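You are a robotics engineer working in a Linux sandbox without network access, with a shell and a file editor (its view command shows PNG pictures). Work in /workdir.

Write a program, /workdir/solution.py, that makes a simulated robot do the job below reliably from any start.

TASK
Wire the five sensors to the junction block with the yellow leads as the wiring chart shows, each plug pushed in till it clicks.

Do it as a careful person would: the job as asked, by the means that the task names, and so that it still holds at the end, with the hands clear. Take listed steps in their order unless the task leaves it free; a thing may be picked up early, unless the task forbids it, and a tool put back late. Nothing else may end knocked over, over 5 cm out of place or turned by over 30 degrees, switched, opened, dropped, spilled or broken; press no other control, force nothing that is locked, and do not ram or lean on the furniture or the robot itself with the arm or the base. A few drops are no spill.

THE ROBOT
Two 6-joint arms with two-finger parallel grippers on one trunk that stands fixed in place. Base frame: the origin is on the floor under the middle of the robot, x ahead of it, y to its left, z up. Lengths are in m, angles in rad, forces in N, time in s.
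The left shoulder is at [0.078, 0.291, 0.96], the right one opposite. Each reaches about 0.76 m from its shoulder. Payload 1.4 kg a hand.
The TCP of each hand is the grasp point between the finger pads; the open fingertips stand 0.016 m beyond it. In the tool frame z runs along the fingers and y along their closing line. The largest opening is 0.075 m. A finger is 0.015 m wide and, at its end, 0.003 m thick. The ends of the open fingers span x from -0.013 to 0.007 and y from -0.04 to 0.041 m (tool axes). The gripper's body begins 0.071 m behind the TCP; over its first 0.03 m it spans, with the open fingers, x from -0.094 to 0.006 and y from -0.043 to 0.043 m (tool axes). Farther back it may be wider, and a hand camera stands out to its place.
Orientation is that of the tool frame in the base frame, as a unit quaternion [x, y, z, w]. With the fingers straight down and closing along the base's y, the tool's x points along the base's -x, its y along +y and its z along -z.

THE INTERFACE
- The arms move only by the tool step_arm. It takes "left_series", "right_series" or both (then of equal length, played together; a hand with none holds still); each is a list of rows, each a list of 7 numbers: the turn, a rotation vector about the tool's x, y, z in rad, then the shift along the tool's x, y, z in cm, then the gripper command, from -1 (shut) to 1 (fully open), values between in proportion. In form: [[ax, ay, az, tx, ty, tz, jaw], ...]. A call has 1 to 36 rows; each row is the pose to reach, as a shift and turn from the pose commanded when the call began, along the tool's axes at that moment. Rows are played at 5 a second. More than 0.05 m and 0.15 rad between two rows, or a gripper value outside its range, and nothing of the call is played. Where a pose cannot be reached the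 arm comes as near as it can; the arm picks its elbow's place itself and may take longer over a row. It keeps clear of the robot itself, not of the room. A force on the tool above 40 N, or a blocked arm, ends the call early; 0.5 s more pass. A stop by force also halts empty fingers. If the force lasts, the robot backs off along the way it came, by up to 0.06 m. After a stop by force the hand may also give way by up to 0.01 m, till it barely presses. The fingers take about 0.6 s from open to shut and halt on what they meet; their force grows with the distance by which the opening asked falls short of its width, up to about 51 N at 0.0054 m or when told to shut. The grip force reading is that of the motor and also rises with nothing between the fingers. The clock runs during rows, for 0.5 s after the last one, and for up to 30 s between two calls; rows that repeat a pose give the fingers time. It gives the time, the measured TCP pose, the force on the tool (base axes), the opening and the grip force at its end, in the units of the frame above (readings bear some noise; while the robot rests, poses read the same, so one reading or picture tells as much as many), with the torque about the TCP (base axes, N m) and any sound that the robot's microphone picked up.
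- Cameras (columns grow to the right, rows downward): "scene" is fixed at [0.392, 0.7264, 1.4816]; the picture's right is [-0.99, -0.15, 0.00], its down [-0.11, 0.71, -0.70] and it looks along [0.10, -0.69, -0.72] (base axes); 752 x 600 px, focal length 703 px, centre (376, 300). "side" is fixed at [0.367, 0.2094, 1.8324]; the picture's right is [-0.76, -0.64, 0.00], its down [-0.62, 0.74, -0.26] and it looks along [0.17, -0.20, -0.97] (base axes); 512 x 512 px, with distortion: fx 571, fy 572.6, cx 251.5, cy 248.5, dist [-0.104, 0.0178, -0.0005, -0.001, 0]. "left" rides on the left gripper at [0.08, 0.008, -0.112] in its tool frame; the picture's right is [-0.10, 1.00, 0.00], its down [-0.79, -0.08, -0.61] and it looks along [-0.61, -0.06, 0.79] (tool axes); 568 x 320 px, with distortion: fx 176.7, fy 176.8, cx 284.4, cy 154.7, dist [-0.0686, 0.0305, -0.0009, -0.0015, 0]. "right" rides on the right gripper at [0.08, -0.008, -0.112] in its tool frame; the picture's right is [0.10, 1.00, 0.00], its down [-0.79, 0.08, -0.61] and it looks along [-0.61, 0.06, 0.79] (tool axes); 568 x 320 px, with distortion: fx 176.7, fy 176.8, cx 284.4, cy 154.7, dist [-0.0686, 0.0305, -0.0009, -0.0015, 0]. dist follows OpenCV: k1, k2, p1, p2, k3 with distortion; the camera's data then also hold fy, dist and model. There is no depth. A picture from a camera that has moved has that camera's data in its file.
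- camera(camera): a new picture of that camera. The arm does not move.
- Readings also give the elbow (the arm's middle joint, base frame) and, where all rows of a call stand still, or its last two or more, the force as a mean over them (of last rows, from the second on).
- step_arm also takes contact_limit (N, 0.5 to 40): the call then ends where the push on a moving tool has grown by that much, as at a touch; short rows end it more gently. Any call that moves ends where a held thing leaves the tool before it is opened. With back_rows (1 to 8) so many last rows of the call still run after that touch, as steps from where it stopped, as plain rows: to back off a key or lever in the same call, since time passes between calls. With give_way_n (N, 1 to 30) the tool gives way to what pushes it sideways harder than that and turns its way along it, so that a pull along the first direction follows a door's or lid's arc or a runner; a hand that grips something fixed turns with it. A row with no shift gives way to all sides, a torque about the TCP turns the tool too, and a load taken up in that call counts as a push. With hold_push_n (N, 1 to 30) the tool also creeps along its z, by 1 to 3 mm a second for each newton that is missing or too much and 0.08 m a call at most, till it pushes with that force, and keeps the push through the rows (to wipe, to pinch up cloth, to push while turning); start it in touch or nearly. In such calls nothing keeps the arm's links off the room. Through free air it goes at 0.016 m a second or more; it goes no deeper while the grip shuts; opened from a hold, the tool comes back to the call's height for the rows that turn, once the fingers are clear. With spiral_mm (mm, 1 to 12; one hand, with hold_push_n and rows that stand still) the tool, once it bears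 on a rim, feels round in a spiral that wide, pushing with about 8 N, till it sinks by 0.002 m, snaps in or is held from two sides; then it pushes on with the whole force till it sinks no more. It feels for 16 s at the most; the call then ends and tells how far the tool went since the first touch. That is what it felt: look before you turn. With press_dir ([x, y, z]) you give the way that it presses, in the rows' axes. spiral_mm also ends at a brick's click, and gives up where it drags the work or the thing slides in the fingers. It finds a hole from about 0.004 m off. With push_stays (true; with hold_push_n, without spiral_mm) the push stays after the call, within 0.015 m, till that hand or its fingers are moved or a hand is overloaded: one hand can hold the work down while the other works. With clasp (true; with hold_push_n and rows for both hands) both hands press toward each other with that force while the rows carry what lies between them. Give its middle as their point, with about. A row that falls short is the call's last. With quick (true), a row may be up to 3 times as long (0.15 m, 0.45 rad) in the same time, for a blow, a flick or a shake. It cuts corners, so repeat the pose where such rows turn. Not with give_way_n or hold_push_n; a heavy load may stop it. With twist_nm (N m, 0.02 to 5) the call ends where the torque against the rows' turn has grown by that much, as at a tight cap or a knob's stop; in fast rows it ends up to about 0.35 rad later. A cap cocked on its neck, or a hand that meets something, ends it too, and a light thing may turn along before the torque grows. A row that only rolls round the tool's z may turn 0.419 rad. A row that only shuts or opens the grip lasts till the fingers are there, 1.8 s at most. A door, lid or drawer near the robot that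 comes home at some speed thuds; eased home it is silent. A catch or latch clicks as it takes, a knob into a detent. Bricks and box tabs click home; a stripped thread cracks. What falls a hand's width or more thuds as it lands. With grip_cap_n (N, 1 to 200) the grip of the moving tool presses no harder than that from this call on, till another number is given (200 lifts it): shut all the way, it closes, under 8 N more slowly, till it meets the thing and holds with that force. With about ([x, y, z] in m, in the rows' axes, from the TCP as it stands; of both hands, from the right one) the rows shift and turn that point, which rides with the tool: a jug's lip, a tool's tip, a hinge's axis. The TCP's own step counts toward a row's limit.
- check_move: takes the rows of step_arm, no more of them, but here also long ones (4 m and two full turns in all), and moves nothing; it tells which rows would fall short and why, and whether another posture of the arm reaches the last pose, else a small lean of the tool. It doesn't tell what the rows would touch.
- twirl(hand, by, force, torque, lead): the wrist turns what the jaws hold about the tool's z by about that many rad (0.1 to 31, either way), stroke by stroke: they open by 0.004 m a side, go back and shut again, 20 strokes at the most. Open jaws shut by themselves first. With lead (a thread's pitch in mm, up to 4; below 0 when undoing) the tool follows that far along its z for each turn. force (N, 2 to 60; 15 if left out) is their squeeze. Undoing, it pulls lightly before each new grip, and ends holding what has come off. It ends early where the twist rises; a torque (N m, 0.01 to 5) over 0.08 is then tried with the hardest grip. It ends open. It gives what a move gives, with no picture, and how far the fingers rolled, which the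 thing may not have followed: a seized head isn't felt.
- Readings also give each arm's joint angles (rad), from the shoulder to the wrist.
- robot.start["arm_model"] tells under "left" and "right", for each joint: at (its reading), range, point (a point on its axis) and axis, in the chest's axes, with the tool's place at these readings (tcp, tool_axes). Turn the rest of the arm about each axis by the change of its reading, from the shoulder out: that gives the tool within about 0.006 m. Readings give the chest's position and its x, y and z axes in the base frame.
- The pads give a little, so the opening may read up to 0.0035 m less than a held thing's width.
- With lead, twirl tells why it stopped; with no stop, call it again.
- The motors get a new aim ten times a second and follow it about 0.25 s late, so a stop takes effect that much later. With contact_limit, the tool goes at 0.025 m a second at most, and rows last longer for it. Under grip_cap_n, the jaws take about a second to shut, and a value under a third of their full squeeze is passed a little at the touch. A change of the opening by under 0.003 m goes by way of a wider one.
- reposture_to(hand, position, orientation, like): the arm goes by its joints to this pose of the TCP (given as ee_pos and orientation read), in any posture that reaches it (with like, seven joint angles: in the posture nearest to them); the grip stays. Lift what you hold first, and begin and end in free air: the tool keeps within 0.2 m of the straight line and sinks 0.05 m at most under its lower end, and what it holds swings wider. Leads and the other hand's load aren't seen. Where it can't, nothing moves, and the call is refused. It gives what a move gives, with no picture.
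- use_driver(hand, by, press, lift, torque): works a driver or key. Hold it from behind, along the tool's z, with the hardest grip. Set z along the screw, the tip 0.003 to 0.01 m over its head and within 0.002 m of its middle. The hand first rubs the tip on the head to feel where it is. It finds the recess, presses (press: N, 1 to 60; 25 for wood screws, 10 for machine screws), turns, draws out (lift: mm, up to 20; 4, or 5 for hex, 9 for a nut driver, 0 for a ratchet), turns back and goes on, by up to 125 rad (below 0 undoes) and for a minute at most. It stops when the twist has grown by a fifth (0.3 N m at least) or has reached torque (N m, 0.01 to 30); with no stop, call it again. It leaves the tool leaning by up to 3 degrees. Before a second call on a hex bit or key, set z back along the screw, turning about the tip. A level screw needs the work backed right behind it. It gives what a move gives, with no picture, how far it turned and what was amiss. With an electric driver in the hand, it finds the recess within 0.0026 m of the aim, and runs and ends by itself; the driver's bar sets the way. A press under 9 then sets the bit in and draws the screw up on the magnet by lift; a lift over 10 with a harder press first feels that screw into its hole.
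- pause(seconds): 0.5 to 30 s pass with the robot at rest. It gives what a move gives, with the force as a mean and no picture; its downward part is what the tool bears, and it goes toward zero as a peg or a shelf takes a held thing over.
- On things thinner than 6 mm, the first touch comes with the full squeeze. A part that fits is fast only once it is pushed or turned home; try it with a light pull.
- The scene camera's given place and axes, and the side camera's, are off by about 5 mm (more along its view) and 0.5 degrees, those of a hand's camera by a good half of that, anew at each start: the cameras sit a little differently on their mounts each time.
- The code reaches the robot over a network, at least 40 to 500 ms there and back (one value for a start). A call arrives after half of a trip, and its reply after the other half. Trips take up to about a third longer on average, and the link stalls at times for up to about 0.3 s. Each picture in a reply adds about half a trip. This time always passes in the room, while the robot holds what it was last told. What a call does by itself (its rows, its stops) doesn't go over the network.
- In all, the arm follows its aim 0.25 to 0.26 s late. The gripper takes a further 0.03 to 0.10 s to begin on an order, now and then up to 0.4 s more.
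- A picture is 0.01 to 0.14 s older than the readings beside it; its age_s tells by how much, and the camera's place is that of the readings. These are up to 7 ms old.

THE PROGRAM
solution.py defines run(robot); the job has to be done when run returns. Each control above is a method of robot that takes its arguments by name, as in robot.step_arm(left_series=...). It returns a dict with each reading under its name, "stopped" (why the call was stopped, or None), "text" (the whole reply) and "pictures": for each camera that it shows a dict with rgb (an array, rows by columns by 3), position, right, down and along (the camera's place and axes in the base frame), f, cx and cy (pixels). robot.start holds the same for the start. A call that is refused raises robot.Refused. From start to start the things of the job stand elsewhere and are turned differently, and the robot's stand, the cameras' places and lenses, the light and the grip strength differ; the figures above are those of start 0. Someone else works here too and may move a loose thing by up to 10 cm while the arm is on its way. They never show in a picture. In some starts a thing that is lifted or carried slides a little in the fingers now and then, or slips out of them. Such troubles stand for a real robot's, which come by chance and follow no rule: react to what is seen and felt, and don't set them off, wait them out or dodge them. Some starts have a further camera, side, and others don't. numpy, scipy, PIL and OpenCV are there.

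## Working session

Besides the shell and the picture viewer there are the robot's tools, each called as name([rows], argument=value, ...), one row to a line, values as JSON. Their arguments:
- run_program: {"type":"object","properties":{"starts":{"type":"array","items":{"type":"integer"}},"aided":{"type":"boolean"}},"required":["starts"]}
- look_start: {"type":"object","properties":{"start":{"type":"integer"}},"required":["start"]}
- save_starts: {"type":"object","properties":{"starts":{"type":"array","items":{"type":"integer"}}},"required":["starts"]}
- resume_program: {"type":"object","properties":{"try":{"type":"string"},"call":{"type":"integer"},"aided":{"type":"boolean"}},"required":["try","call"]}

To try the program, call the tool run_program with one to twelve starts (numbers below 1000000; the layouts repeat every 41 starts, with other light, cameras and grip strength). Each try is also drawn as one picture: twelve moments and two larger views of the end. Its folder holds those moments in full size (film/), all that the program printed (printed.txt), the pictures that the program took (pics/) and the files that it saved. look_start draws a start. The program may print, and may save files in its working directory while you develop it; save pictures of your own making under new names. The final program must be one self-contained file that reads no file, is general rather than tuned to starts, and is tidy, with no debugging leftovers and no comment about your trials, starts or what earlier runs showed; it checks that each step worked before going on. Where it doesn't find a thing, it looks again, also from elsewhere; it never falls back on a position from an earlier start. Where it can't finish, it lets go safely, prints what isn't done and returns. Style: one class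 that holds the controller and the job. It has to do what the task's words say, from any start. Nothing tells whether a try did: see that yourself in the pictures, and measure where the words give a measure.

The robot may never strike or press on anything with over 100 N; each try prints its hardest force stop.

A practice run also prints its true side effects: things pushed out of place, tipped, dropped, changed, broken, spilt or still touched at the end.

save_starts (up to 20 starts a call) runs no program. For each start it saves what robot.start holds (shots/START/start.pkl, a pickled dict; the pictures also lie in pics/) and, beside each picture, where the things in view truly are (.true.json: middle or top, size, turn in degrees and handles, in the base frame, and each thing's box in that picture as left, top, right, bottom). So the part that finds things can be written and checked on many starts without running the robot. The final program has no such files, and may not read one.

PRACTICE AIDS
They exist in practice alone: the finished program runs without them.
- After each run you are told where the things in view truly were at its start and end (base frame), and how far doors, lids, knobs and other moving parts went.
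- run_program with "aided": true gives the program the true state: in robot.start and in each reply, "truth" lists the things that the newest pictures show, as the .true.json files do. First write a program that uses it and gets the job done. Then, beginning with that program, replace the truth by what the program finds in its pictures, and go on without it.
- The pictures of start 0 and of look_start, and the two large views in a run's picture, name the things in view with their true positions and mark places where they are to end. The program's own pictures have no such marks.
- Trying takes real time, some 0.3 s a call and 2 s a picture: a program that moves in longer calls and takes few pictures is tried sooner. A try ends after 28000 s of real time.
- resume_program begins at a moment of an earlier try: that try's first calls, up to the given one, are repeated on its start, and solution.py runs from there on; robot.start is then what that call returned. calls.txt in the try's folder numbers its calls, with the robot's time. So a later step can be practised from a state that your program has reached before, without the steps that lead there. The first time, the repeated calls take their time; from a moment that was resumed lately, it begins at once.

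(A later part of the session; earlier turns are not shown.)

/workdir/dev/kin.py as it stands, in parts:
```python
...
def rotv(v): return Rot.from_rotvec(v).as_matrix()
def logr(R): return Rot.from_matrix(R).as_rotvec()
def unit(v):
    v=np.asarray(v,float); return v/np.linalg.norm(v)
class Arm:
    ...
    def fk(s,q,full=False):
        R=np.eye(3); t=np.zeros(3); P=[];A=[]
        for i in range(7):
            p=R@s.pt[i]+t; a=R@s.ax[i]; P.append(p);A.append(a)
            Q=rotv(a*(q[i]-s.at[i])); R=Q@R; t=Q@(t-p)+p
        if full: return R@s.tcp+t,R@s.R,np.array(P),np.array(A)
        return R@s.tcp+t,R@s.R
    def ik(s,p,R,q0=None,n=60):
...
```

```bash
cd /workdir && cat > dev/base.py <<'EOF'
import numpy as np, pickle
from kin import *
np.set_printoptions(precision=4,suppress=True,linewidth=170)
UP=np.array([0,0,1.])
def frame(z,x):
    z=unit(z); x=unit(np.asarray(x,float)-np.dot(x,z)*z)
    return np.column_stack([x,np.cross(z,x),z])
class Base:
    def __init__(s,robot):
        s.robot=robot; s.r=dict(robot.start)
        st=robot.start if 'arm_model' in robot.start else pickle.load(open('/workdir/shots/0/start.pkl','rb'))
        s.arm={h:Arm(st,h) for h in ('left','right')}
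        s.jaw={h:(1 if s.r[h+'_gripper_force']<5 else -1) for h in ('left','right')}; s.log=[]
    def upd(s,r):
        s.r.update(r); s.last=r; return r
    def pose(s,h): return np.array(s.r[h+'_ee_pos']),Rot.from_quat(s.r[h+'_orientation']).as_matrix()
    def q(s,h): return np.array(s.r[h+'_joint angles'])
    def F(s,h): return np.array(s.last.get(h+'_mean force',s.r[h+'_contact_force']))
    def play(s,h,poses,ref=None,jaw=None,**kw):
        if jaw is not None: s.jaw[h]=jaw
        p0,R0=ref or s.pose(h)
        for i in range(0,len(poses),36):
            ch=poses[i:i+36]
            rows=[[*map(float,logr(R0.T@R)),*map(float,100*R0.T@(p-p0)),float(s.jaw[h])] for p,R in ch]
            r=s.upd(s.robot.step_arm(**{h+'_series':rows},**kw))
            if r['stopped']: print('STOPPED',r['stopped']); break
            p0,R0=ch[-1]
        for l in r['text'].split('\n'):
            if not l.startswith(('left_','right_','chest','clock','left joints','right joints')): print('   >>',l)
        return r
    def line(s,h,p,R=None,v=0.03,hold=0,**kw):
        p0,R0=kw.get('ref') or s.pose(h); R=R0 if R is None else R; p=np.array(p,float)
        w=logr(R0.T@R); n=int(max(1,np.ceil(np.linalg.norm(p-p0)/v),np.ceil(np.linalg.norm(w)/0.13)))
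        return s.play(h,[(p0+(p-p0)*t,R0@rotv(w*t)) for t in list(np.arange(1,n+1)/n)+[1]*hold],**kw)
    def joint(s,h,p,R,q0=None,**kw):
        a=s.arm[h]; qa=s.q(h); qb,e=a.ik(np.array(p,float),R,qa if q0 is None else q0)
        if e>0.002: print('IK short',e,qb)
        n=1
        while True:
            P=[a.fk(qa+(qb-qa)*t) for t in np.arange(n+1)/n]
            if all(np.linalg.norm(A[0]-B[0])<0.04 and np.linalg.norm(logr(A[1].T@B[1]))<0.135 for A,B in zip(P,P[1:])): break
            n+=1
        r=s.play(h,P[1:],ref=P[0],**kw)
        return qb
    def err(s,h,p,R):
        pp,RR=s.pose(h); return np.round((pp-p)*1000,1),np.round(np.degrees(logr(RR@R.T)),1)
    def pic(s,c,tag=''):
        r=s.robot.camera(camera=c); p=r['pictures'][c]
        if 'truth' in r: s.r['truth']=r['truth']
        s.log.append(dict(cam=c,tag=tag,pic=p,r={k:v for k,v in s.r.items() if k not in('pictures','arm_model')}))
        return p
    def save(s): pickle.dump(s.log,open('log.pkl','wb'))
    def plugs(s): return [t for t in s.r['truth'] if t['name']=='sensor plug']
EOF
cat > solution.py <<'EOF'
import sys; sys.path.insert(0,'/workdir/dev')
from base import *
def run(robot):
    b=Base(robot)
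    # left hand fingers down, right camera looks at it from the side
    R=frame([0.3,0,-1],[-1,0,0]); p=np.array([0.42,0.08,0.90])
    qb=b.joint('left',p,R,jaw=-0.5); print(b.err('left',p,R),b.q('left')-qb,b.F('left'))
    R2=frame([0.5,0.85,-0.5],[0,-1,-0.5]); p2=np.array([0.40,0.0,0.90])
    qb=b.joint('right',p2,R2); print(b.err('right',p2,R2),b.q('right')-qb,qb,b.F('right'))
    for c in ['right','left','scene','side']: b.pic(c)
    for k in range(3):
        b.line('left',p,R,hold=1); print(b.err('left',p,R),b.F('left'))
    # near the scene camera, side on
    R=frame([0.7,0.5,-0.5],[-0.7,0.5,-0.5]); p=np.array([0.47,0.52,1.15])
    qb=b.joint('left',p,R); print(b.err('left',p,R),b.q('left')-qb,qb,b.F('left'))
    b.pic('scene')
    R=frame([1,0,0],[0,-0.69,-0.72]); p=np.array([0.52,0.45,1.18])
    qb=b.joint('left',p,R); print(b.err('left',p,R),b.q('left')-qb,qb,b.F('left'))
    b.pic('scene')
    b.line('left',b.pose('left')[0],jaw=1,hold=3);b.pic('scene')
    b.line('left',b.pose('left')[0],jaw=-1,hold=3);b.pic('scene')
    b.save()
EOF
```

```text
(no output)
```

run_program(starts=[0], aided=true)

```text
start 0: the program ran to its end; ended at 23 s after 17 calls; force stops 0; side effects: none; picture: runs/003_start0/film.png
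truly, at the start (base frame, m): sensor lead middle [0.532, 0.096, 0.743]; sensor plug middle [0.506, 0.372, 0.747], turned -171.0 degrees; sensor plug middle [0.557, -0.18, 0.747], turned 17.0 degrees; sensor lead middle [0.594, -0.066, 0.743]; sensor plug middle [0.583, 0.2, 0.747], turned 19.0 degrees; sensor plug middle [0.59, -0.336, 0.747], turned 11.0 degrees; sensor lead middle [0.631, -0.052, 0.743]; sensor plug middle [0.63, 0.225, 0.747], turned 6.0 degrees; sensor plug middle [0.631, -0.33, 0.747], turned 4.0 degrees; sensor lead middle [0.575, 0.084, 0.744]; sensor plug middle [0.543, 0.359, 0.747], turned 1.0 degrees; sensor plug middle [0.611, -0.19, 0.747], turned -87.0 degrees; sensor lead middle [0.72, -0.034, 0.743]; sensor plug middle [0.751, 0.241, 0.747], turned -5.0 degrees; sensor plug middle [0.69, -0.31, 0.747], turned -6.0 degrees; foot bush middle [0.447, -0.558, 0.755], turned 180.0 degrees
truly, at the end (base frame, m): sensor lead middle [0.532, 0.096, 0.743]; sensor plug middle [0.506, 0.372, 0.747], turned -171.0 degrees; sensor plug middle [0.557, -0.18, 0.747], turned 17.0 degrees; sensor lead middle [0.594, -0.066, 0.743]; sensor plug middle [0.583, 0.2, 0.747], turned 19.0 degrees; sensor plug middle [0.59, -0.336, 0.747], turned 11.0 degrees; sensor lead middle [0.631, -0.052, 0.743]; sensor plug middle [0.63, 0.225, 0.747], turned 6.0 degrees; sensor plug middle [0.631, -0.33, 0.747], turned 4.0 degrees; sensor lead middle [0.575, 0.084, 0.744]; sensor plug middle [0.543, 0.359, 0.747], turned 1.0 degrees; sensor plug middle [0.611, -0.19, 0.747], turned -87.0 degrees; sensor lead middle [0.72, -0.034, 0.743]; sensor plug middle [0.751, 0.241, 0.747], turned -5.0 degrees; sensor plug middle [0.69, -0.31, 0.747], turned -6.0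 degrees
(array([-6.7,  1. , -0.2]), array([-0.2,  1.1, -0.1])) [ 0.0018 -0.0112  0.      0.0159  0.0072 -0.0109  0.0016] [-4.5  1.5 -0.8]
(array([ 2.6, -0.2,  2.9]), array([ 0.3, -0. , -0.7])) [-0.0011 -0.0024  0.     -0.0074  0.0051  0.0084  0.0078] [ 0.6641  0.2084  0.      2.3634 -0.5021  1.2376 -0.7218] [-1.1 -0.7  1.9]
(array([ 0.4, -0.6,  0.6]), array([ 0.1, -0.2,  0. ])) [-1.2  1.2 -0.7]
(array([ 1.3, -0.1,  0.8]), array([ 0.1, -0.3,  0.1])) [-2.6  1.1 -0.2]
(array([ 1.9, -0.4,  0.6]), array([-0.1, -0.4,  0.2])) [-2.4 -0.8  0.2]
(array([  5. ,  -3.7, -10.3]), array([-0.7,  1.3, -0.8])) [ 0.0105  0.0178  0.      0.0055 -0.0011 -0.0041  0.0012] [-0.3405  0.0692  0.      1.4585  0.5871  1.8121 -0.8142] [2.7 0.9 1. ]
(array([1.4, 5.1, 4.4]), array([ 0.4, -0.2,  0.7])) [-0.0032  0.0072  0.     -0.0233  0.0103  0.0106 -0.0051] [-0.5518 -0.0052  0.      1.8643 -0.2883  1.0194  0.7641] [2.8 2.1 1.2]
```

```bash
cd /workdir && cat > dev/mont.py <<'EOF'
import sys,pickle,cv2,numpy as np,glob
def last(): return sorted(glob.glob('/workdir/runs/*'),key=lambda s:int(s.split('/')[-1].split('_')[0]))[-1]
def rundir(n): return last() if n in('l',None) else glob.glob(f'/workdir/runs/{int(n):03d}_*')[0]
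def load(n=None): return pickle.load(open(rundir(n)+'/log.pkl','rb'))
def mont(ims,cols,out='/workdir/tmp/m.png',w=None):
    if w: ims=[cv2.resize(i,(w,int(i.shape[0]*w/i.shape[1])),interpolation=cv2.INTER_CUBIC if w>i.shape[1] else cv2.INTER_AREA) for i in ims]
    ims=[i if i.ndim==3 else np.dstack([i]*3) for i in ims]
    W=max(i.shape[1] for i in ims); rows=[]
    for k in range(0,len(ims),cols):
        ch=ims[k:k+cols]; H=max(i.shape[0] for i in ch); r=np.zeros((H,W*cols,3),np.uint8)
        for j,i in enumerate(ch): r[:i.shape[0],j*W:j*W+i.shape[1]]=np.clip(i,0,255)
        rows.append(r)
    cv2.imwrite(out,np.vstack(rows)[...,::-1])
def lab(im,t):
    im=np.ascontiguousarray(im).copy(); cv2.putText(im,str(t),(3,13),0,0.45,(0,0,0),3); cv2.putText(im,str(t),(3,13),0,0.45,(0,255,255),1); return im
if __name__=='__main__':
    L=load(sys.argv[1]); idx=eval(sys.argv[2]) if len(sys.argv)>2 and sys.argv[2]!='all' else range(len(L))
    mont([lab(L[i]['pic']['rgb'],f"{i} {L[i]['cam']} {L[i]['tag']}") for i in idx],int(sys.argv[3]) if len(sys.argv)>3 else 3,w=int(sys.argv[4]) if len(sys.argv)>4 else None)
EOF
python3 dev/mont.py l "[0,1,4,5,6,7]" 2 752
```

```text
(no output)
```

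View /workdir/tmp/m.png

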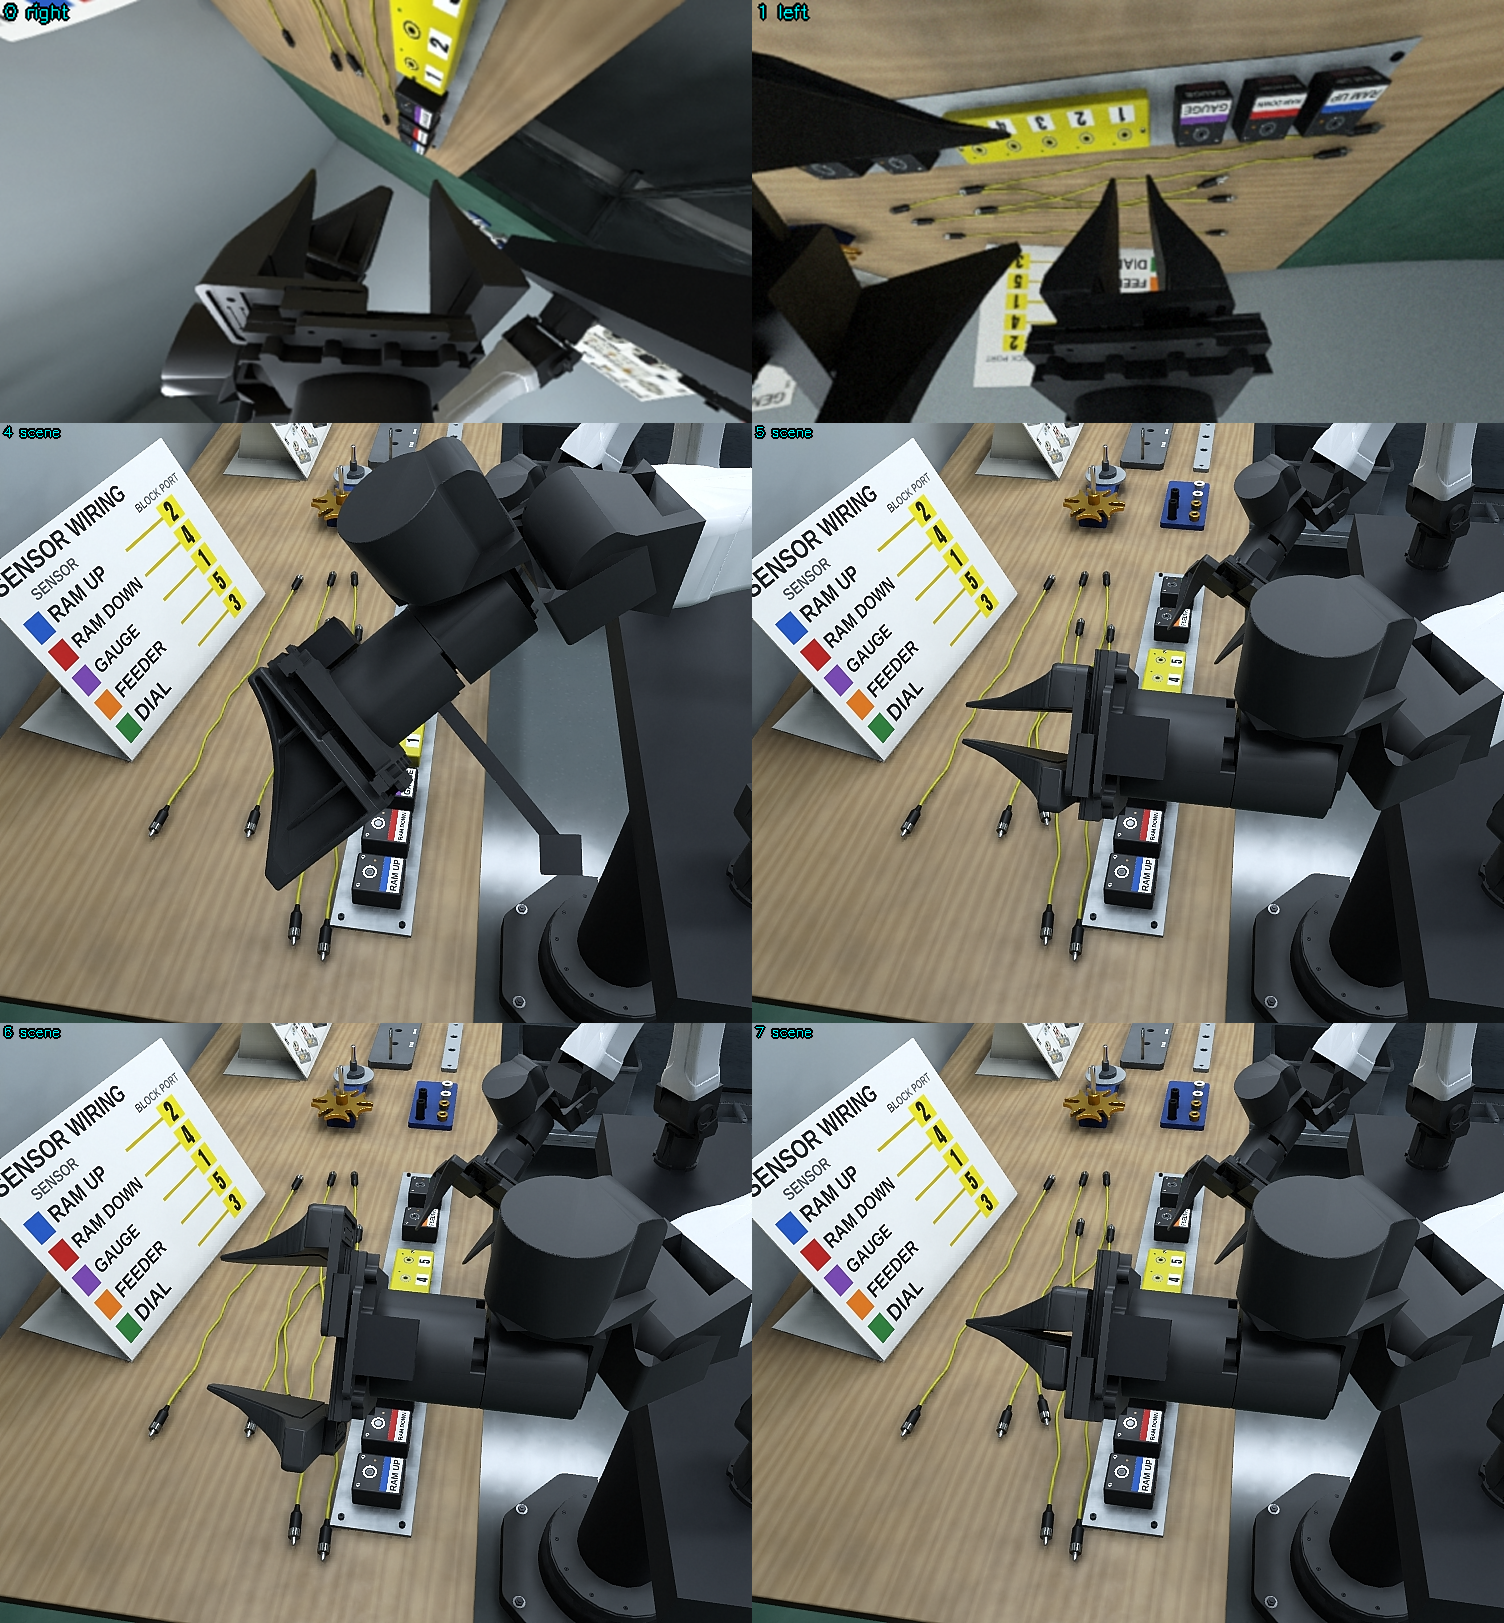

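```bash
cd /workdir && cat > dev/cam.py <<'EOF'
import numpy as np, cv2
from kin import *
class Cam:
    def __init__(s,p):
        s.rgb=p['rgb']; s.p=np.array(p['position'],float)
        s.R=Rot.from_matrix(np.column_stack([p['right'],p['down'],p['along']])).as_matrix()
        s.K=np.array([[p['f'],0,p['cx']],[0,p.get('fy',p['f']),p['cy']],[0,0,1.]]); s.d=np.array(p.get('dist',np.zeros(5)),float)
    def proj(s,X):
        c=(np.asarray(X,float)-s.p)@s.R; z=np.maximum(c[...,2],1e-4); x=c[...,0]/z; y=c[...,1]/z
        k1,k2,p1,p2,k3=s.d; r=x*x+y*y; g=1+r*(k1+r*(k2+r*k3))
        return np.stack([s.K[0,0]*(x*g+2*p1*x*y+p2*(r+2*x*x))+s.K[0,2],s.K[1,1]*(y*g+p1*(r+2*y*y)+2*p2*x*y)+s.K[1,2]],-1)
    def ray(s,uv):
        uv=np.asarray(uv,float); n=cv2.undistortPointsIter(uv.reshape(-1,1,2),s.K,s.d,None,None,(3,30,1e-8)).reshape(-1,2)
        d=np.c_[n,np.ones(len(n))]@s.R.T
        return (d/np.linalg.norm(d,axis=1,keepdims=True)).reshape(uv.shape[:-1]+(3,))
    def onz(s,uv,z):
        d=s.ray(uv); return s.p+d*((z-s.p[2])/d[...,2:3])
    def sample(s,X,img=None,interp=cv2.INTER_CUBIC):
        uv=s.proj(X).astype(np.float32); return cv2.remap(s.rgb if img is None else img,uv[...,0],uv[...,1],interp)
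def grid(o,u,v,us,vs): return np.asarray(o)+us[None,:,None]*np.asarray(u)+vs[:,None,None]*np.asarray(v)
EOF
python3 -c "
import sys; sys.path.insert(0,'dev')
from cam import *; from mont import *
L=load(3); e=L[4]; c=Cam(e['pic']); p=np.array(e['r']['left_ee_pos']);R=Rot.from_quat(e['r']['left_orientation']).as_matrix()
sg=np.sign((c.p-p)@R[:,1]); print((c.p-p)@R)
us=np.arange(-120,120,0.2)/1000; vs=np.arange(-140,30,0.2)/1000
im=c.sample(grid(p+sg*0.01*R[:,1],R[:,0],R[:,2],us,vs)); im=(255*(im/255)**0.6).astype(np.uint8)
im[::50]=im[::50]//2+[100,0,0]; im[:,::50]=im[:,::50]//2+[100,0,0]; im[700]=(0,255,0); im[:,600]=(0,255,0)
mont([im],1)
"
```

```text
[-0.00201339  0.38704922 -0.13459371]
```

View /workdir/tmp/m.png

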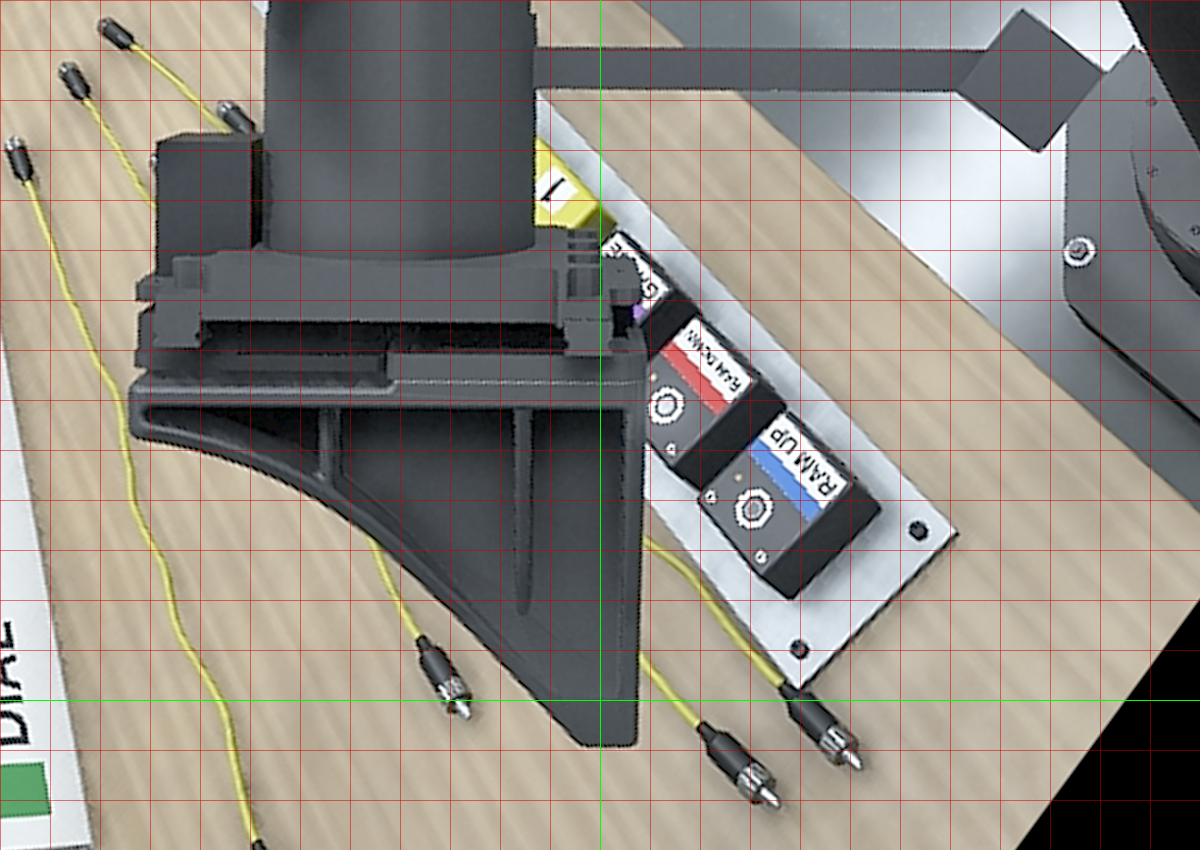

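```bash
cd /workdir && cat > dev/truecam.py <<'EOF'
# refine a fixed camera's pose from the true boxes of the plugs (development only)
import json,pickle
from cam import *
from scipy.optimize import least_squares
def truth(i):
    th={}
    for c in ['scene','side','left','right']:
        for t in json.load(open(f'/workdir/shots/{i}/pics/000_{c}.true.json'))['things']:
            th.setdefault((t['name'],tuple(t.get('centre',[0]))),t)
    P=np.array([t['centre'] for t in th.values() if t['name']=='sensor plug'])
    leads=[]
    for t in th.values():
        if t['name']=='sensor lead':
            C=np.array(t['corners']); e=[C[C[:,1].argmax()],C[C[:,1].argmin()]]
            ids=[np.abs(np.linalg.norm(P-x-[0,s*0.026,0],axis=1)).argmin() for x,s in zip(e,(1,-1))]
            leads.append([(P[k],unit((P[k]-x)*[1,1,0])) for k,x in zip(ids,e)])
    return leads
def truecam(i,name):
    c=Cam(pickle.load(open(f'/workdir/shots/{i}/start.pkl','rb'))['pictures'][name])
    T=[t for t in json.load(open(f'/workdir/shots/{i}/pics/000_{name}.true.json'))['things'] if t['name']=='sensor plug' and 'box' in t]
    X=np.array([t['centre'] for t in T]); B=np.array([t['box'] for t in T]); uv=(B[:,:2]+B[:,2:])/2
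    p0,R0=c.p.copy(),c.R.copy()
    def f(v):
        c.p=p0+v[:3]; c.R=rotv(v[3:])@R0
        return np.r_[(c.proj(X)-uv).ravel()/0.5,v[:3]/0.004,v[3:]/0.006]
    r=least_squares(f,np.zeros(6),loss='soft_l1'); f(r.x); return c,r.x
EOF
python3 -c "
import sys; sys.path.insert(0,'dev')
from truecam import *; from mont import *
np.set_printoptions(precision=3,suppress=True,linewidth=170)
for i in range(20):
    L=truth(i); L.sort(key=lambda l:-min(l[0][0][0],l[1][0][0]))
    print(i,[ (l[0][0][:2].tolist(),l[1][0][:2].tolist()) for l in L[:1]], [int(np.degrees(np.arcsin(p[1][0]))) for l in L for p in l],truecam(i,'scene')[1])
ims=[]
for i,x0,y0 in [(5,0.42,0.47),(6,0.46,0.40),(11,0.32,0.50),(8,0.33,0.38),(0,0.45,0.38)]:
    c,_=truecam(i,'scene')
    im=c.sample(grid([x0+0.065,y0,0.770],[0,-1,0],[-1,0,0],np.arange(0,0.75,0.0005),np.arange(0,0.13,0.0005)))
    ims.append(im)
mont(ims,1)
"
```

```text
0 [([0.751, 0.241], [0.69, -0.31])] [6, -6, 0, 0, -21, 10, -6, 4, -4, 4] [ 0.002  0.015  0.004 -0.003 -0.    -0.004]
1 [([0.537, 0.53], [0.58, -0.023])] [-4, 4, -4, 4, 15, -10, 2, -6, 4, 12] [ 0.004 -0.009  0.005  0.007 -0.     0.003]
2 [([0.59, 0.325], [0.577, -0.229])] [4, -2, 4, -6, -10, 17, 0, -2, 4, -2] [ 0.001 -0.007  0.01   0.013 -0.001 -0.003]
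3 [([0.501, 0.207], [0.583, -0.335])] [-15, 2, 6, -17, -10, 12, 0, 0, 2, -2] [ 0.001  0.017  0.    -0.008  0.005  0.005]
4 [([0.649, 0.457], [0.699, -0.093])] [-6, 0, 4, -4, 0, 0, -6, 15, -8, 10] [-0.002 -0.008  0.008  0.007  0.002  0.   ]
5 [([0.623, 0.37], [0.62, -0.185])] [0, 0, 4, -4, 2, 0, 2, -2, 4, -4] [-0.001  0.011  0.001 -0.003  0.005  0.004]
6 [([0.791, 0.232], [0.723, -0.318])] [6, -8, 6, -6, 8, 6, -4, 4, 4, -4] [-0.003 -0.015 -0.001  0.013  0.006  0.002]
7 [([0.498, 0.306], [0.539, -0.242])] [-6, 12, -4, -2, -6, -2, -2, 2, 12, -2] [-0.002 -0.01  -0.002  0.002  0.007  0.002]
8 [([0.593, 0.13], [0.562, -0.423])] [2, -2, 6, -6, 2, -8, 4, -2, 0, -2] [ 0.001  0.013  0.003 -0.01   0.004 -0.001]
9 [([0.492, 0.217], [0.542, -0.335])] [-4, 4, 4, -2, 15, 45, 2, -6, -12, -2] [ 0.001  0.006 -0.001 -0.006 -0.    -0.008]
10 [([0.668, 0.327], [0.657, -0.225])] [-2, 6, 8, -19, -4, 4, -10, 4, -8, 6] [ 0.002 -0.008  0.001  0.004 -0.    -0.006]
11 [([0.52, 0.33], [0.565, -0.222])] [-4, 6, -2, 2, -2, 6, -2, 2, -17, 0] [-0.001 -0.009  0.005  0.008 -0.002  0.005]
12 [([0.49, 0.321], [0.562, -0.229])] [-6, 8, 4, -4, 0, -2, -6, 8, 0, 0] [-0.     0.025  0.004 -0.007  0.003  0.004]
13 [([0.644, 0.348], [0.687, -0.203])] [-4, -2, 8, -6, 0, -9, 4, -4, -2, 2] [ 0.002 -0.006  0.001  0.003 -0.006  0.009]
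14 [([0.678, 0.34], [0.732, -0.212])] [-6, 4, 2, -6, 4, 4, -4, -2, 10, -8] [-0.004  0.015  0.006 -0.009  0.008  0.007]
15 [([0.635, 0.144], [0.633, -0.409])] [0, -2, 4, -17, -6, 10, 10, -4, 8, -8] [-0.004 -0.01   0.001  0.019 -0.005  0.005]
16 [([0.583, 0.397], [0.666, -0.147])] [-15, 12, -6, 8, -2, 26, 8, -6, -6, 10] [-0.002  0.019  0.006 -0.018  0.001 -0.007]
17 [([0.487, 0.268], [0.583, -0.278])] [-10, 10, 4, -2, 2, 0, 2, 6, 6, -10] [-0.007 -0.008  0.001  0.008 -0.001 -0.006]
18 [([0.524, 0.304], [0.551, -0.249])] [-2, 0, -15, 8, 2, -8, 2, -2, -10, 11] [-0.001 -0.007 -0.002  0.009 -0.004 -0.007]
19 [([0.642, 0.346], [0.547, -0.2])] [8, -8, -4, 6, -4, 2, -4, -10, -4, -2] [-0.001  0.007  0.001 -0.005 -0.002 -0.002]
```

View /workdir/tmp/m.png

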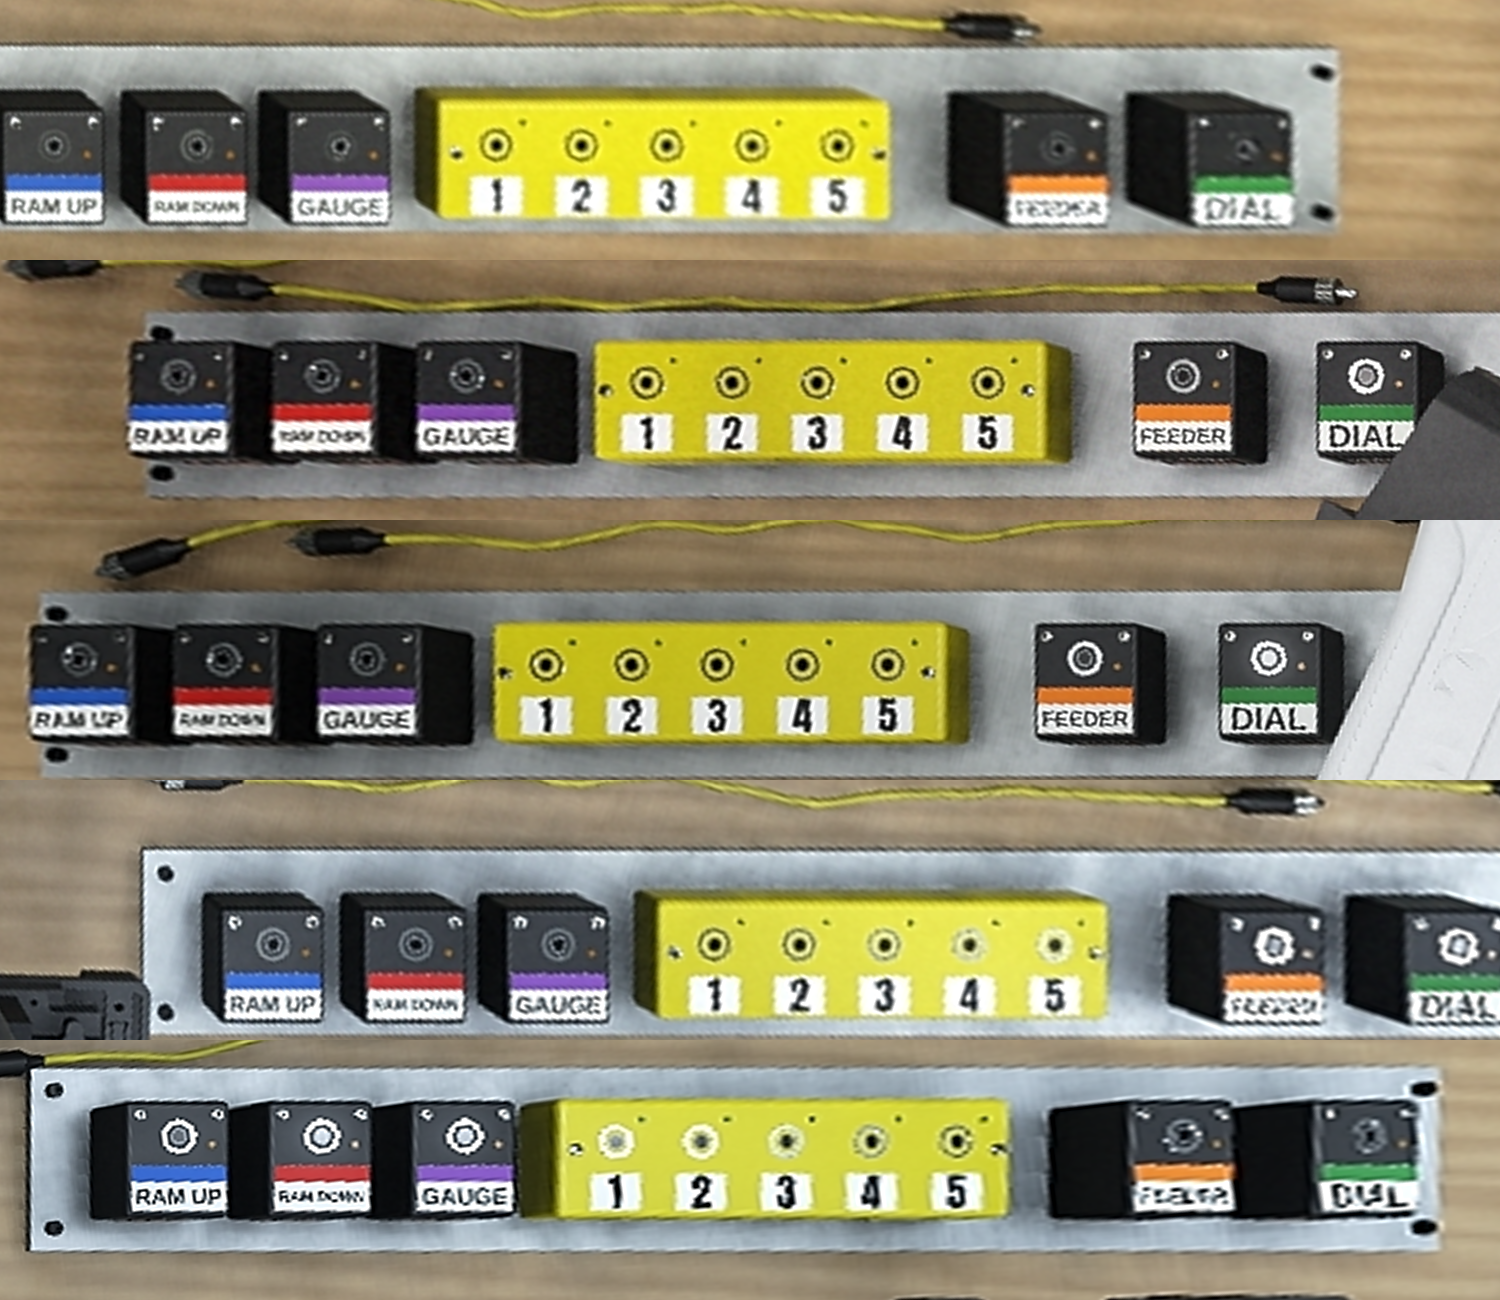

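```bash
cd /workdir && cat > solution.py <<'EOF'
import sys; sys.path.insert(0,'/workdir/dev')
from base import *
from cam import *
def run(robot):
    b=Base(robot)
    c=Cam(robot.start['pictures']['scene']); im=c.rgb.astype(float)
    m=((np.minimum(im[...,0],im[...,1])-im[...,2])/(im.max(2)+10)>0.5).astype(np.uint8)
    m=cv2.morphologyEx(cv2.morphologyEx(m,cv2.MORPH_OPEN,np.ones((5,5))),cv2.MORPH_CLOSE,np.ones((9,9)))
    n,l,st,ce=cv2.connectedComponentsWithStats(m)
    cand=[(st[k,4],c.onz(ce[k],0.77)) for k in range(1,n)]
    B=max([x for x in cand if x[1][0]<0.55],key=lambda x:x[0])[1]; print(B)
    rng=np.random.default_rng(1)
    for h,sg in (('left',1),('right',-1)):
        b.joint(h,[0.25,sg*0.5,1.0],frame([0.3,0,-1],[-1,0,0]),jaw=-0.65)
    b.pic('scene')
    for h,sg in (('left',1),('right',-1)):
        k=0
        while k<16:
            p=np.array([B[0]+rng.uniform(0,0.12),B[1]+sg*rng.uniform(-0.12,0.28),rng.uniform(0.825,0.87)])
            t=rng.uniform(0.1,0.7); az=rng.uniform(-1,1)*(1.3 if k%2 else 0.4)
            d=np.array([np.cos(az),np.sin(az),0]); R=frame(d*np.sin(t)-UP*np.cos(t),-d)
            q,e=b.arm[h].ik(p,R)
            if e>1e-3: continue
            k+=1
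            p0,R0=b.pose(h); b.joint(h,(p+p0)/2*[1,1,0]+[0,0,0.9],R0@rotv(logr(R0.T@R)/2))
            b.joint(h,p,R); b.upd(robot.pause(seconds=0.5)); b.pic(h)
        for j in (1,0,-1,-0.65):
            b.line(h,b.pose(h)[0],jaw=j,hold=3); b.pic(h,'jaw')
        b.joint(h,[0.25,sg*0.5,1.0],frame([0.3,0,-1],[-1,0,0]))
    b.save()
EOF
```

```text
(no output)
```

run_program(starts=[5,8,14], aided=true)

```text
start 5: the program ran to its end; ended at 158 s after 149 calls; force stops 0; side effects: none; picture: runs/004_start5/film.png
truly, at the start (base frame, m): sensor lead middle [0.48, 0.232, 0.743]; sensor plug middle [0.495, 0.509, 0.747], turned -2.0 degrees; sensor plug middle [0.465, -0.045, 0.747], turned -3.0 degrees; sensor lead middle [0.515, 0.144, 0.743]; sensor plug middle [0.527, 0.421, 0.747], turned -2.0 degrees; sensor plug middle [0.503, -0.133, 0.747], turned -2.0 degrees; sensor lead middle [0.585, 0.218, 0.743]; sensor plug middle [0.612, 0.494, 0.747], turned -3.0 degrees; sensor plug middle [0.558, -0.058, 0.747], turned -2.0 degrees; sensor lead middle [0.622, 0.093, 0.743]; sensor plug middle [0.623, 0.37, 0.747], turned 1.0 degrees; sensor plug middle [0.62, -0.185, 0.747], turned 0.0 degrees; sensor lead middle [0.55, 0.078, 0.743]; sensor plug middle [0.557, 0.355, 0.747], turned -1.0 degrees; sensor plug middle [0.544, -0.199, 0.747], turned -1.0 degrees; foot bush middle [0.397, -0.408, 0.755], turned 180.0 degrees
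truly, at the end (base frame, m): sensor lead middle [0.48, 0.232, 0.743]; sensor plug middle [0.495, 0.509, 0.747], turned -2.0 degrees; sensor plug middle [0.465, -0.045, 0.747], turned -3.0 degrees; sensor lead middle [0.515, 0.144, 0.743]; sensor plug middle [0.527, 0.421, 0.747], turned -2.0 degrees; sensor plug middle [0.503, -0.133, 0.747], turned -2.0 degrees; sensor lead middle [0.585, 0.218, 0.743]; sensor plug middle [0.612, 0.494, 0.747], turned -3.0 degrees; sensor plug middle [0.558, -0.058, 0.747], turned -2.0 degrees; sensor lead middle [0.622, 0.093, 0.743]; sensor plug middle [0.623, 0.37, 0.747], turned 1.0 degrees; sensor plug middle [0.62, -0.185, 0.747], turned 0.0 degrees; sensor lead middle [0.55, 0.078, 0.743]; sensor plug middle [0.557, 0.355, 0.747], turned -1.0 degrees; sensor plug middle [0.544, -0.199, 0.747], turned -1.0 degrees; guide bush middle [0.397, -0.498, 0.753], turned 180.0 degrees
[0.4173 0.1495 0.77  ]
   >> right hand out of reach, approached as far as the arm can: row 4 (row 4: the arm can't take that pose from this posture; short by 0.009 m and 0.052 rad)

start 8: the program ran to its end; ended at 157 s after 149 calls; force stops 0; side effects: none; picture: runs/004_start8/film.png
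truly, at the start (base frame, m): sensor lead middle [0.386, 0.0, 0.743]; sensor plug middle [0.392, 0.278, 0.747], turned 0.0 degrees; sensor plug middle [0.38, -0.277, 0.747], turned -1.0 degrees; sensor lead middle [0.433, -0.026, 0.744]; sensor plug middle [0.446, 0.251, 0.747], turned -11.0 degrees; sensor plug middle [0.421, -0.302, 0.747], turned -14.0 degrees; sensor lead middle [0.426, -0.138, 0.743]; sensor plug middle [0.472, 0.133, 0.747], turned -7.0 degrees; sensor plug middle [0.387, -0.41, 0.747], turned -1.0 degrees; sensor lead middle [0.536, 0.059, 0.743]; sensor plug middle [0.569, 0.335, 0.747], turned -6.0 degrees; sensor plug middle [0.504, -0.216, 0.747], turned -6.0 degrees; sensor lead middle [0.578, -0.147, 0.743]; sensor plug middle [0.593, 0.13, 0.747], turned -2.0 degrees; sensor plug middle [0.562, -0.423, 0.747], turned -3.0 degrees; foot bush middle [0.297, -0.608, 0.755], turned 180.0 degrees
truly, at the end (base frame, m): sensor lead middle [0.386, 0.0, 0.743]; sensor plug middle [0.392, 0.278, 0.747], turned 0.0 degrees; sensor plug middle [0.38, -0.277, 0.747], turned -1.0 degrees; sensor lead middle [0.433, -0.026, 0.744]; sensor plug middle [0.446, 0.251, 0.747], turned -11.0 degrees; sensor plug middle [0.421, -0.302, 0.747], turned -14.0 degrees; sensor lead middle [0.426, -0.138, 0.743]; sensor plug middle [0.472, 0.133, 0.747], turned -7.0 degrees; sensor plug middle [0.387, -0.41, 0.747], turned -1.0 degrees; sensor lead middle [0.536, 0.059, 0.743]; sensor plug middle [0.569, 0.335, 0.747], turned -6.0 degrees; sensor plug middle [0.504, -0.216, 0.747], turned -6.0 degrees; sensor lead middle [0.578, -0.147, 0.743]; sensor plug middle [0.593, 0.13, 0.747], turned -2.0 degrees; sensor plug middle [0.562, -0.423, 0.747],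 turned -3.0 degrees; foot bush middle [0.297, -0.608, 0.755], turned 180.0 degrees
[ 0.3195 -0.0438  0.77  ]

start 14: the program ran to its end; ended at 165 s after 149 calls; force stops 0; side effects: none; picture: runs/004_start14/film.png
truly, at the start (base frame, m): sensor lead middle [0.501, 0.113, 0.744]; sensor plug middle [0.491, 0.389, 0.747], turned -4.0 degrees; sensor plug middle [0.514, -0.163, 0.747], turned -36.0 degrees; sensor lead middle [0.503, 0.017, 0.744]; sensor plug middle [0.52, 0.293, 0.747], turned 2.0 degrees; sensor plug middle [0.497, -0.26, 0.747], turned 8.0 degrees; sensor lead middle [0.512, 0.091, 0.744]; sensor plug middle [0.563, 0.363, 0.747], turned 38.0 degrees; sensor plug middle [0.464, -0.182, 0.747], turned -4.0 degrees; sensor lead middle [0.639, -0.052, 0.743]; sensor plug middle [0.667, 0.224, 0.747], turned 4.0 degrees; sensor plug middle [0.603, -0.327, 0.747], turned -3.0 degrees; sensor lead middle [0.705, 0.064, 0.743]; sensor plug middle [0.678, 0.34, 0.747], turned 10.0 degrees; sensor plug middle [0.732, -0.212, 0.747], turned 10.0 degrees; foot bush middle [0.397, -0.508, 0.755], turned 180.0 degrees
truly, at the end (base frame, m): sensor lead middle [0.501, 0.113, 0.744]; sensor plug middle [0.491, 0.389, 0.747], turned -4.0 degrees; sensor plug middle [0.514, -0.163, 0.747], turned -36.0 degrees; sensor lead middle [0.503, 0.017, 0.744]; sensor plug middle [0.52, 0.293, 0.747], turned 2.0 degrees; sensor plug middle [0.497, -0.26, 0.747], turned 8.0 degrees; sensor lead middle [0.512, 0.091, 0.744]; sensor plug middle [0.563, 0.363, 0.747], turned 38.0 degrees; sensor plug middle [0.464, -0.182, 0.747], turned -4.0 degrees; sensor lead middle [0.639, -0.052, 0.743]; sensor plug middle [0.667, 0.224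, 0.747], turned 4.0 degrees; sensor plug middle [0.603, -0.327, 0.747], turned -3.0 degrees; sensor lead middle [0.705, 0.064, 0.743]; sensor plug middle [0.678, 0.34, 0.747], turned 10.0 degrees; sensor plug middle [0.732, -0.212, 0.747], turned 10.0 degrees; foot bush middle [0.397, -0.508, 0.755], turned 180.0 degrees
[0.4308 0.0723 0.77  ]
```

```bash
cd /workdir; ls runs; python3 dev/mont.py 4 "range(1,13)" 3
```

```text
002_start0
003_start0
004_start14
004_start5
004_start8
```

View /workdir/tmp/m.png

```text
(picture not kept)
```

```bash
cd /workdir && python3 - <<'EOF'
s=open('solution.py').read()
s=s.replace("B[0]+rng.uniform(0,0.12)","B[0]+rng.uniform(-0.03,0.04)").replace("rng.uniform(0.825,0.87)","rng.uniform(0.82,0.86)")
s=s.replace("        for j in (1,0,-1,-0.65):","""        for dy in (0.0,0.08,0.17,0.24,0.3):
            R=frame([0.2,0,-1],[-1,0,0]); b.joint(h,[B[0]+0.085,B[1]+sg*dy,0.85],R); b.joint(h,[B[0]+0.085,B[1]+sg*dy,0.785],R); b.upd(robot.pause(seconds=0.5)); b.pic(h,'close')
        b.joint(h,[B[0]+0.05,B[1]+sg*dy,0.85],R)
        for j in (1,0,-1,-0.65):""")
open('solution.py','w').write(s)
EOF
sed -i "s#glob.glob(f'/workdir/runs/{int(n):03d}_\*')\[0\]#(glob.glob(f'/workdir/runs/{int(n):03d}_*')[0] if '_' not in str(n) else '/workdir/runs/%03d_start%s'%(int(n.split('_')[0]),n.split('_')[1]))#" dev/mont.py; grep rundir dev/mont.py | head -1
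```

```text
def rundir(n): return last() if n in('l',None) else (glob.glob(f'/workdir/runs/{int(n):03d}_*')[0] if '_' not in str(n) else '/workdir/runs/%03d_start%s'%(int(n.split('_')[0]),n.split('_')[1]))
```

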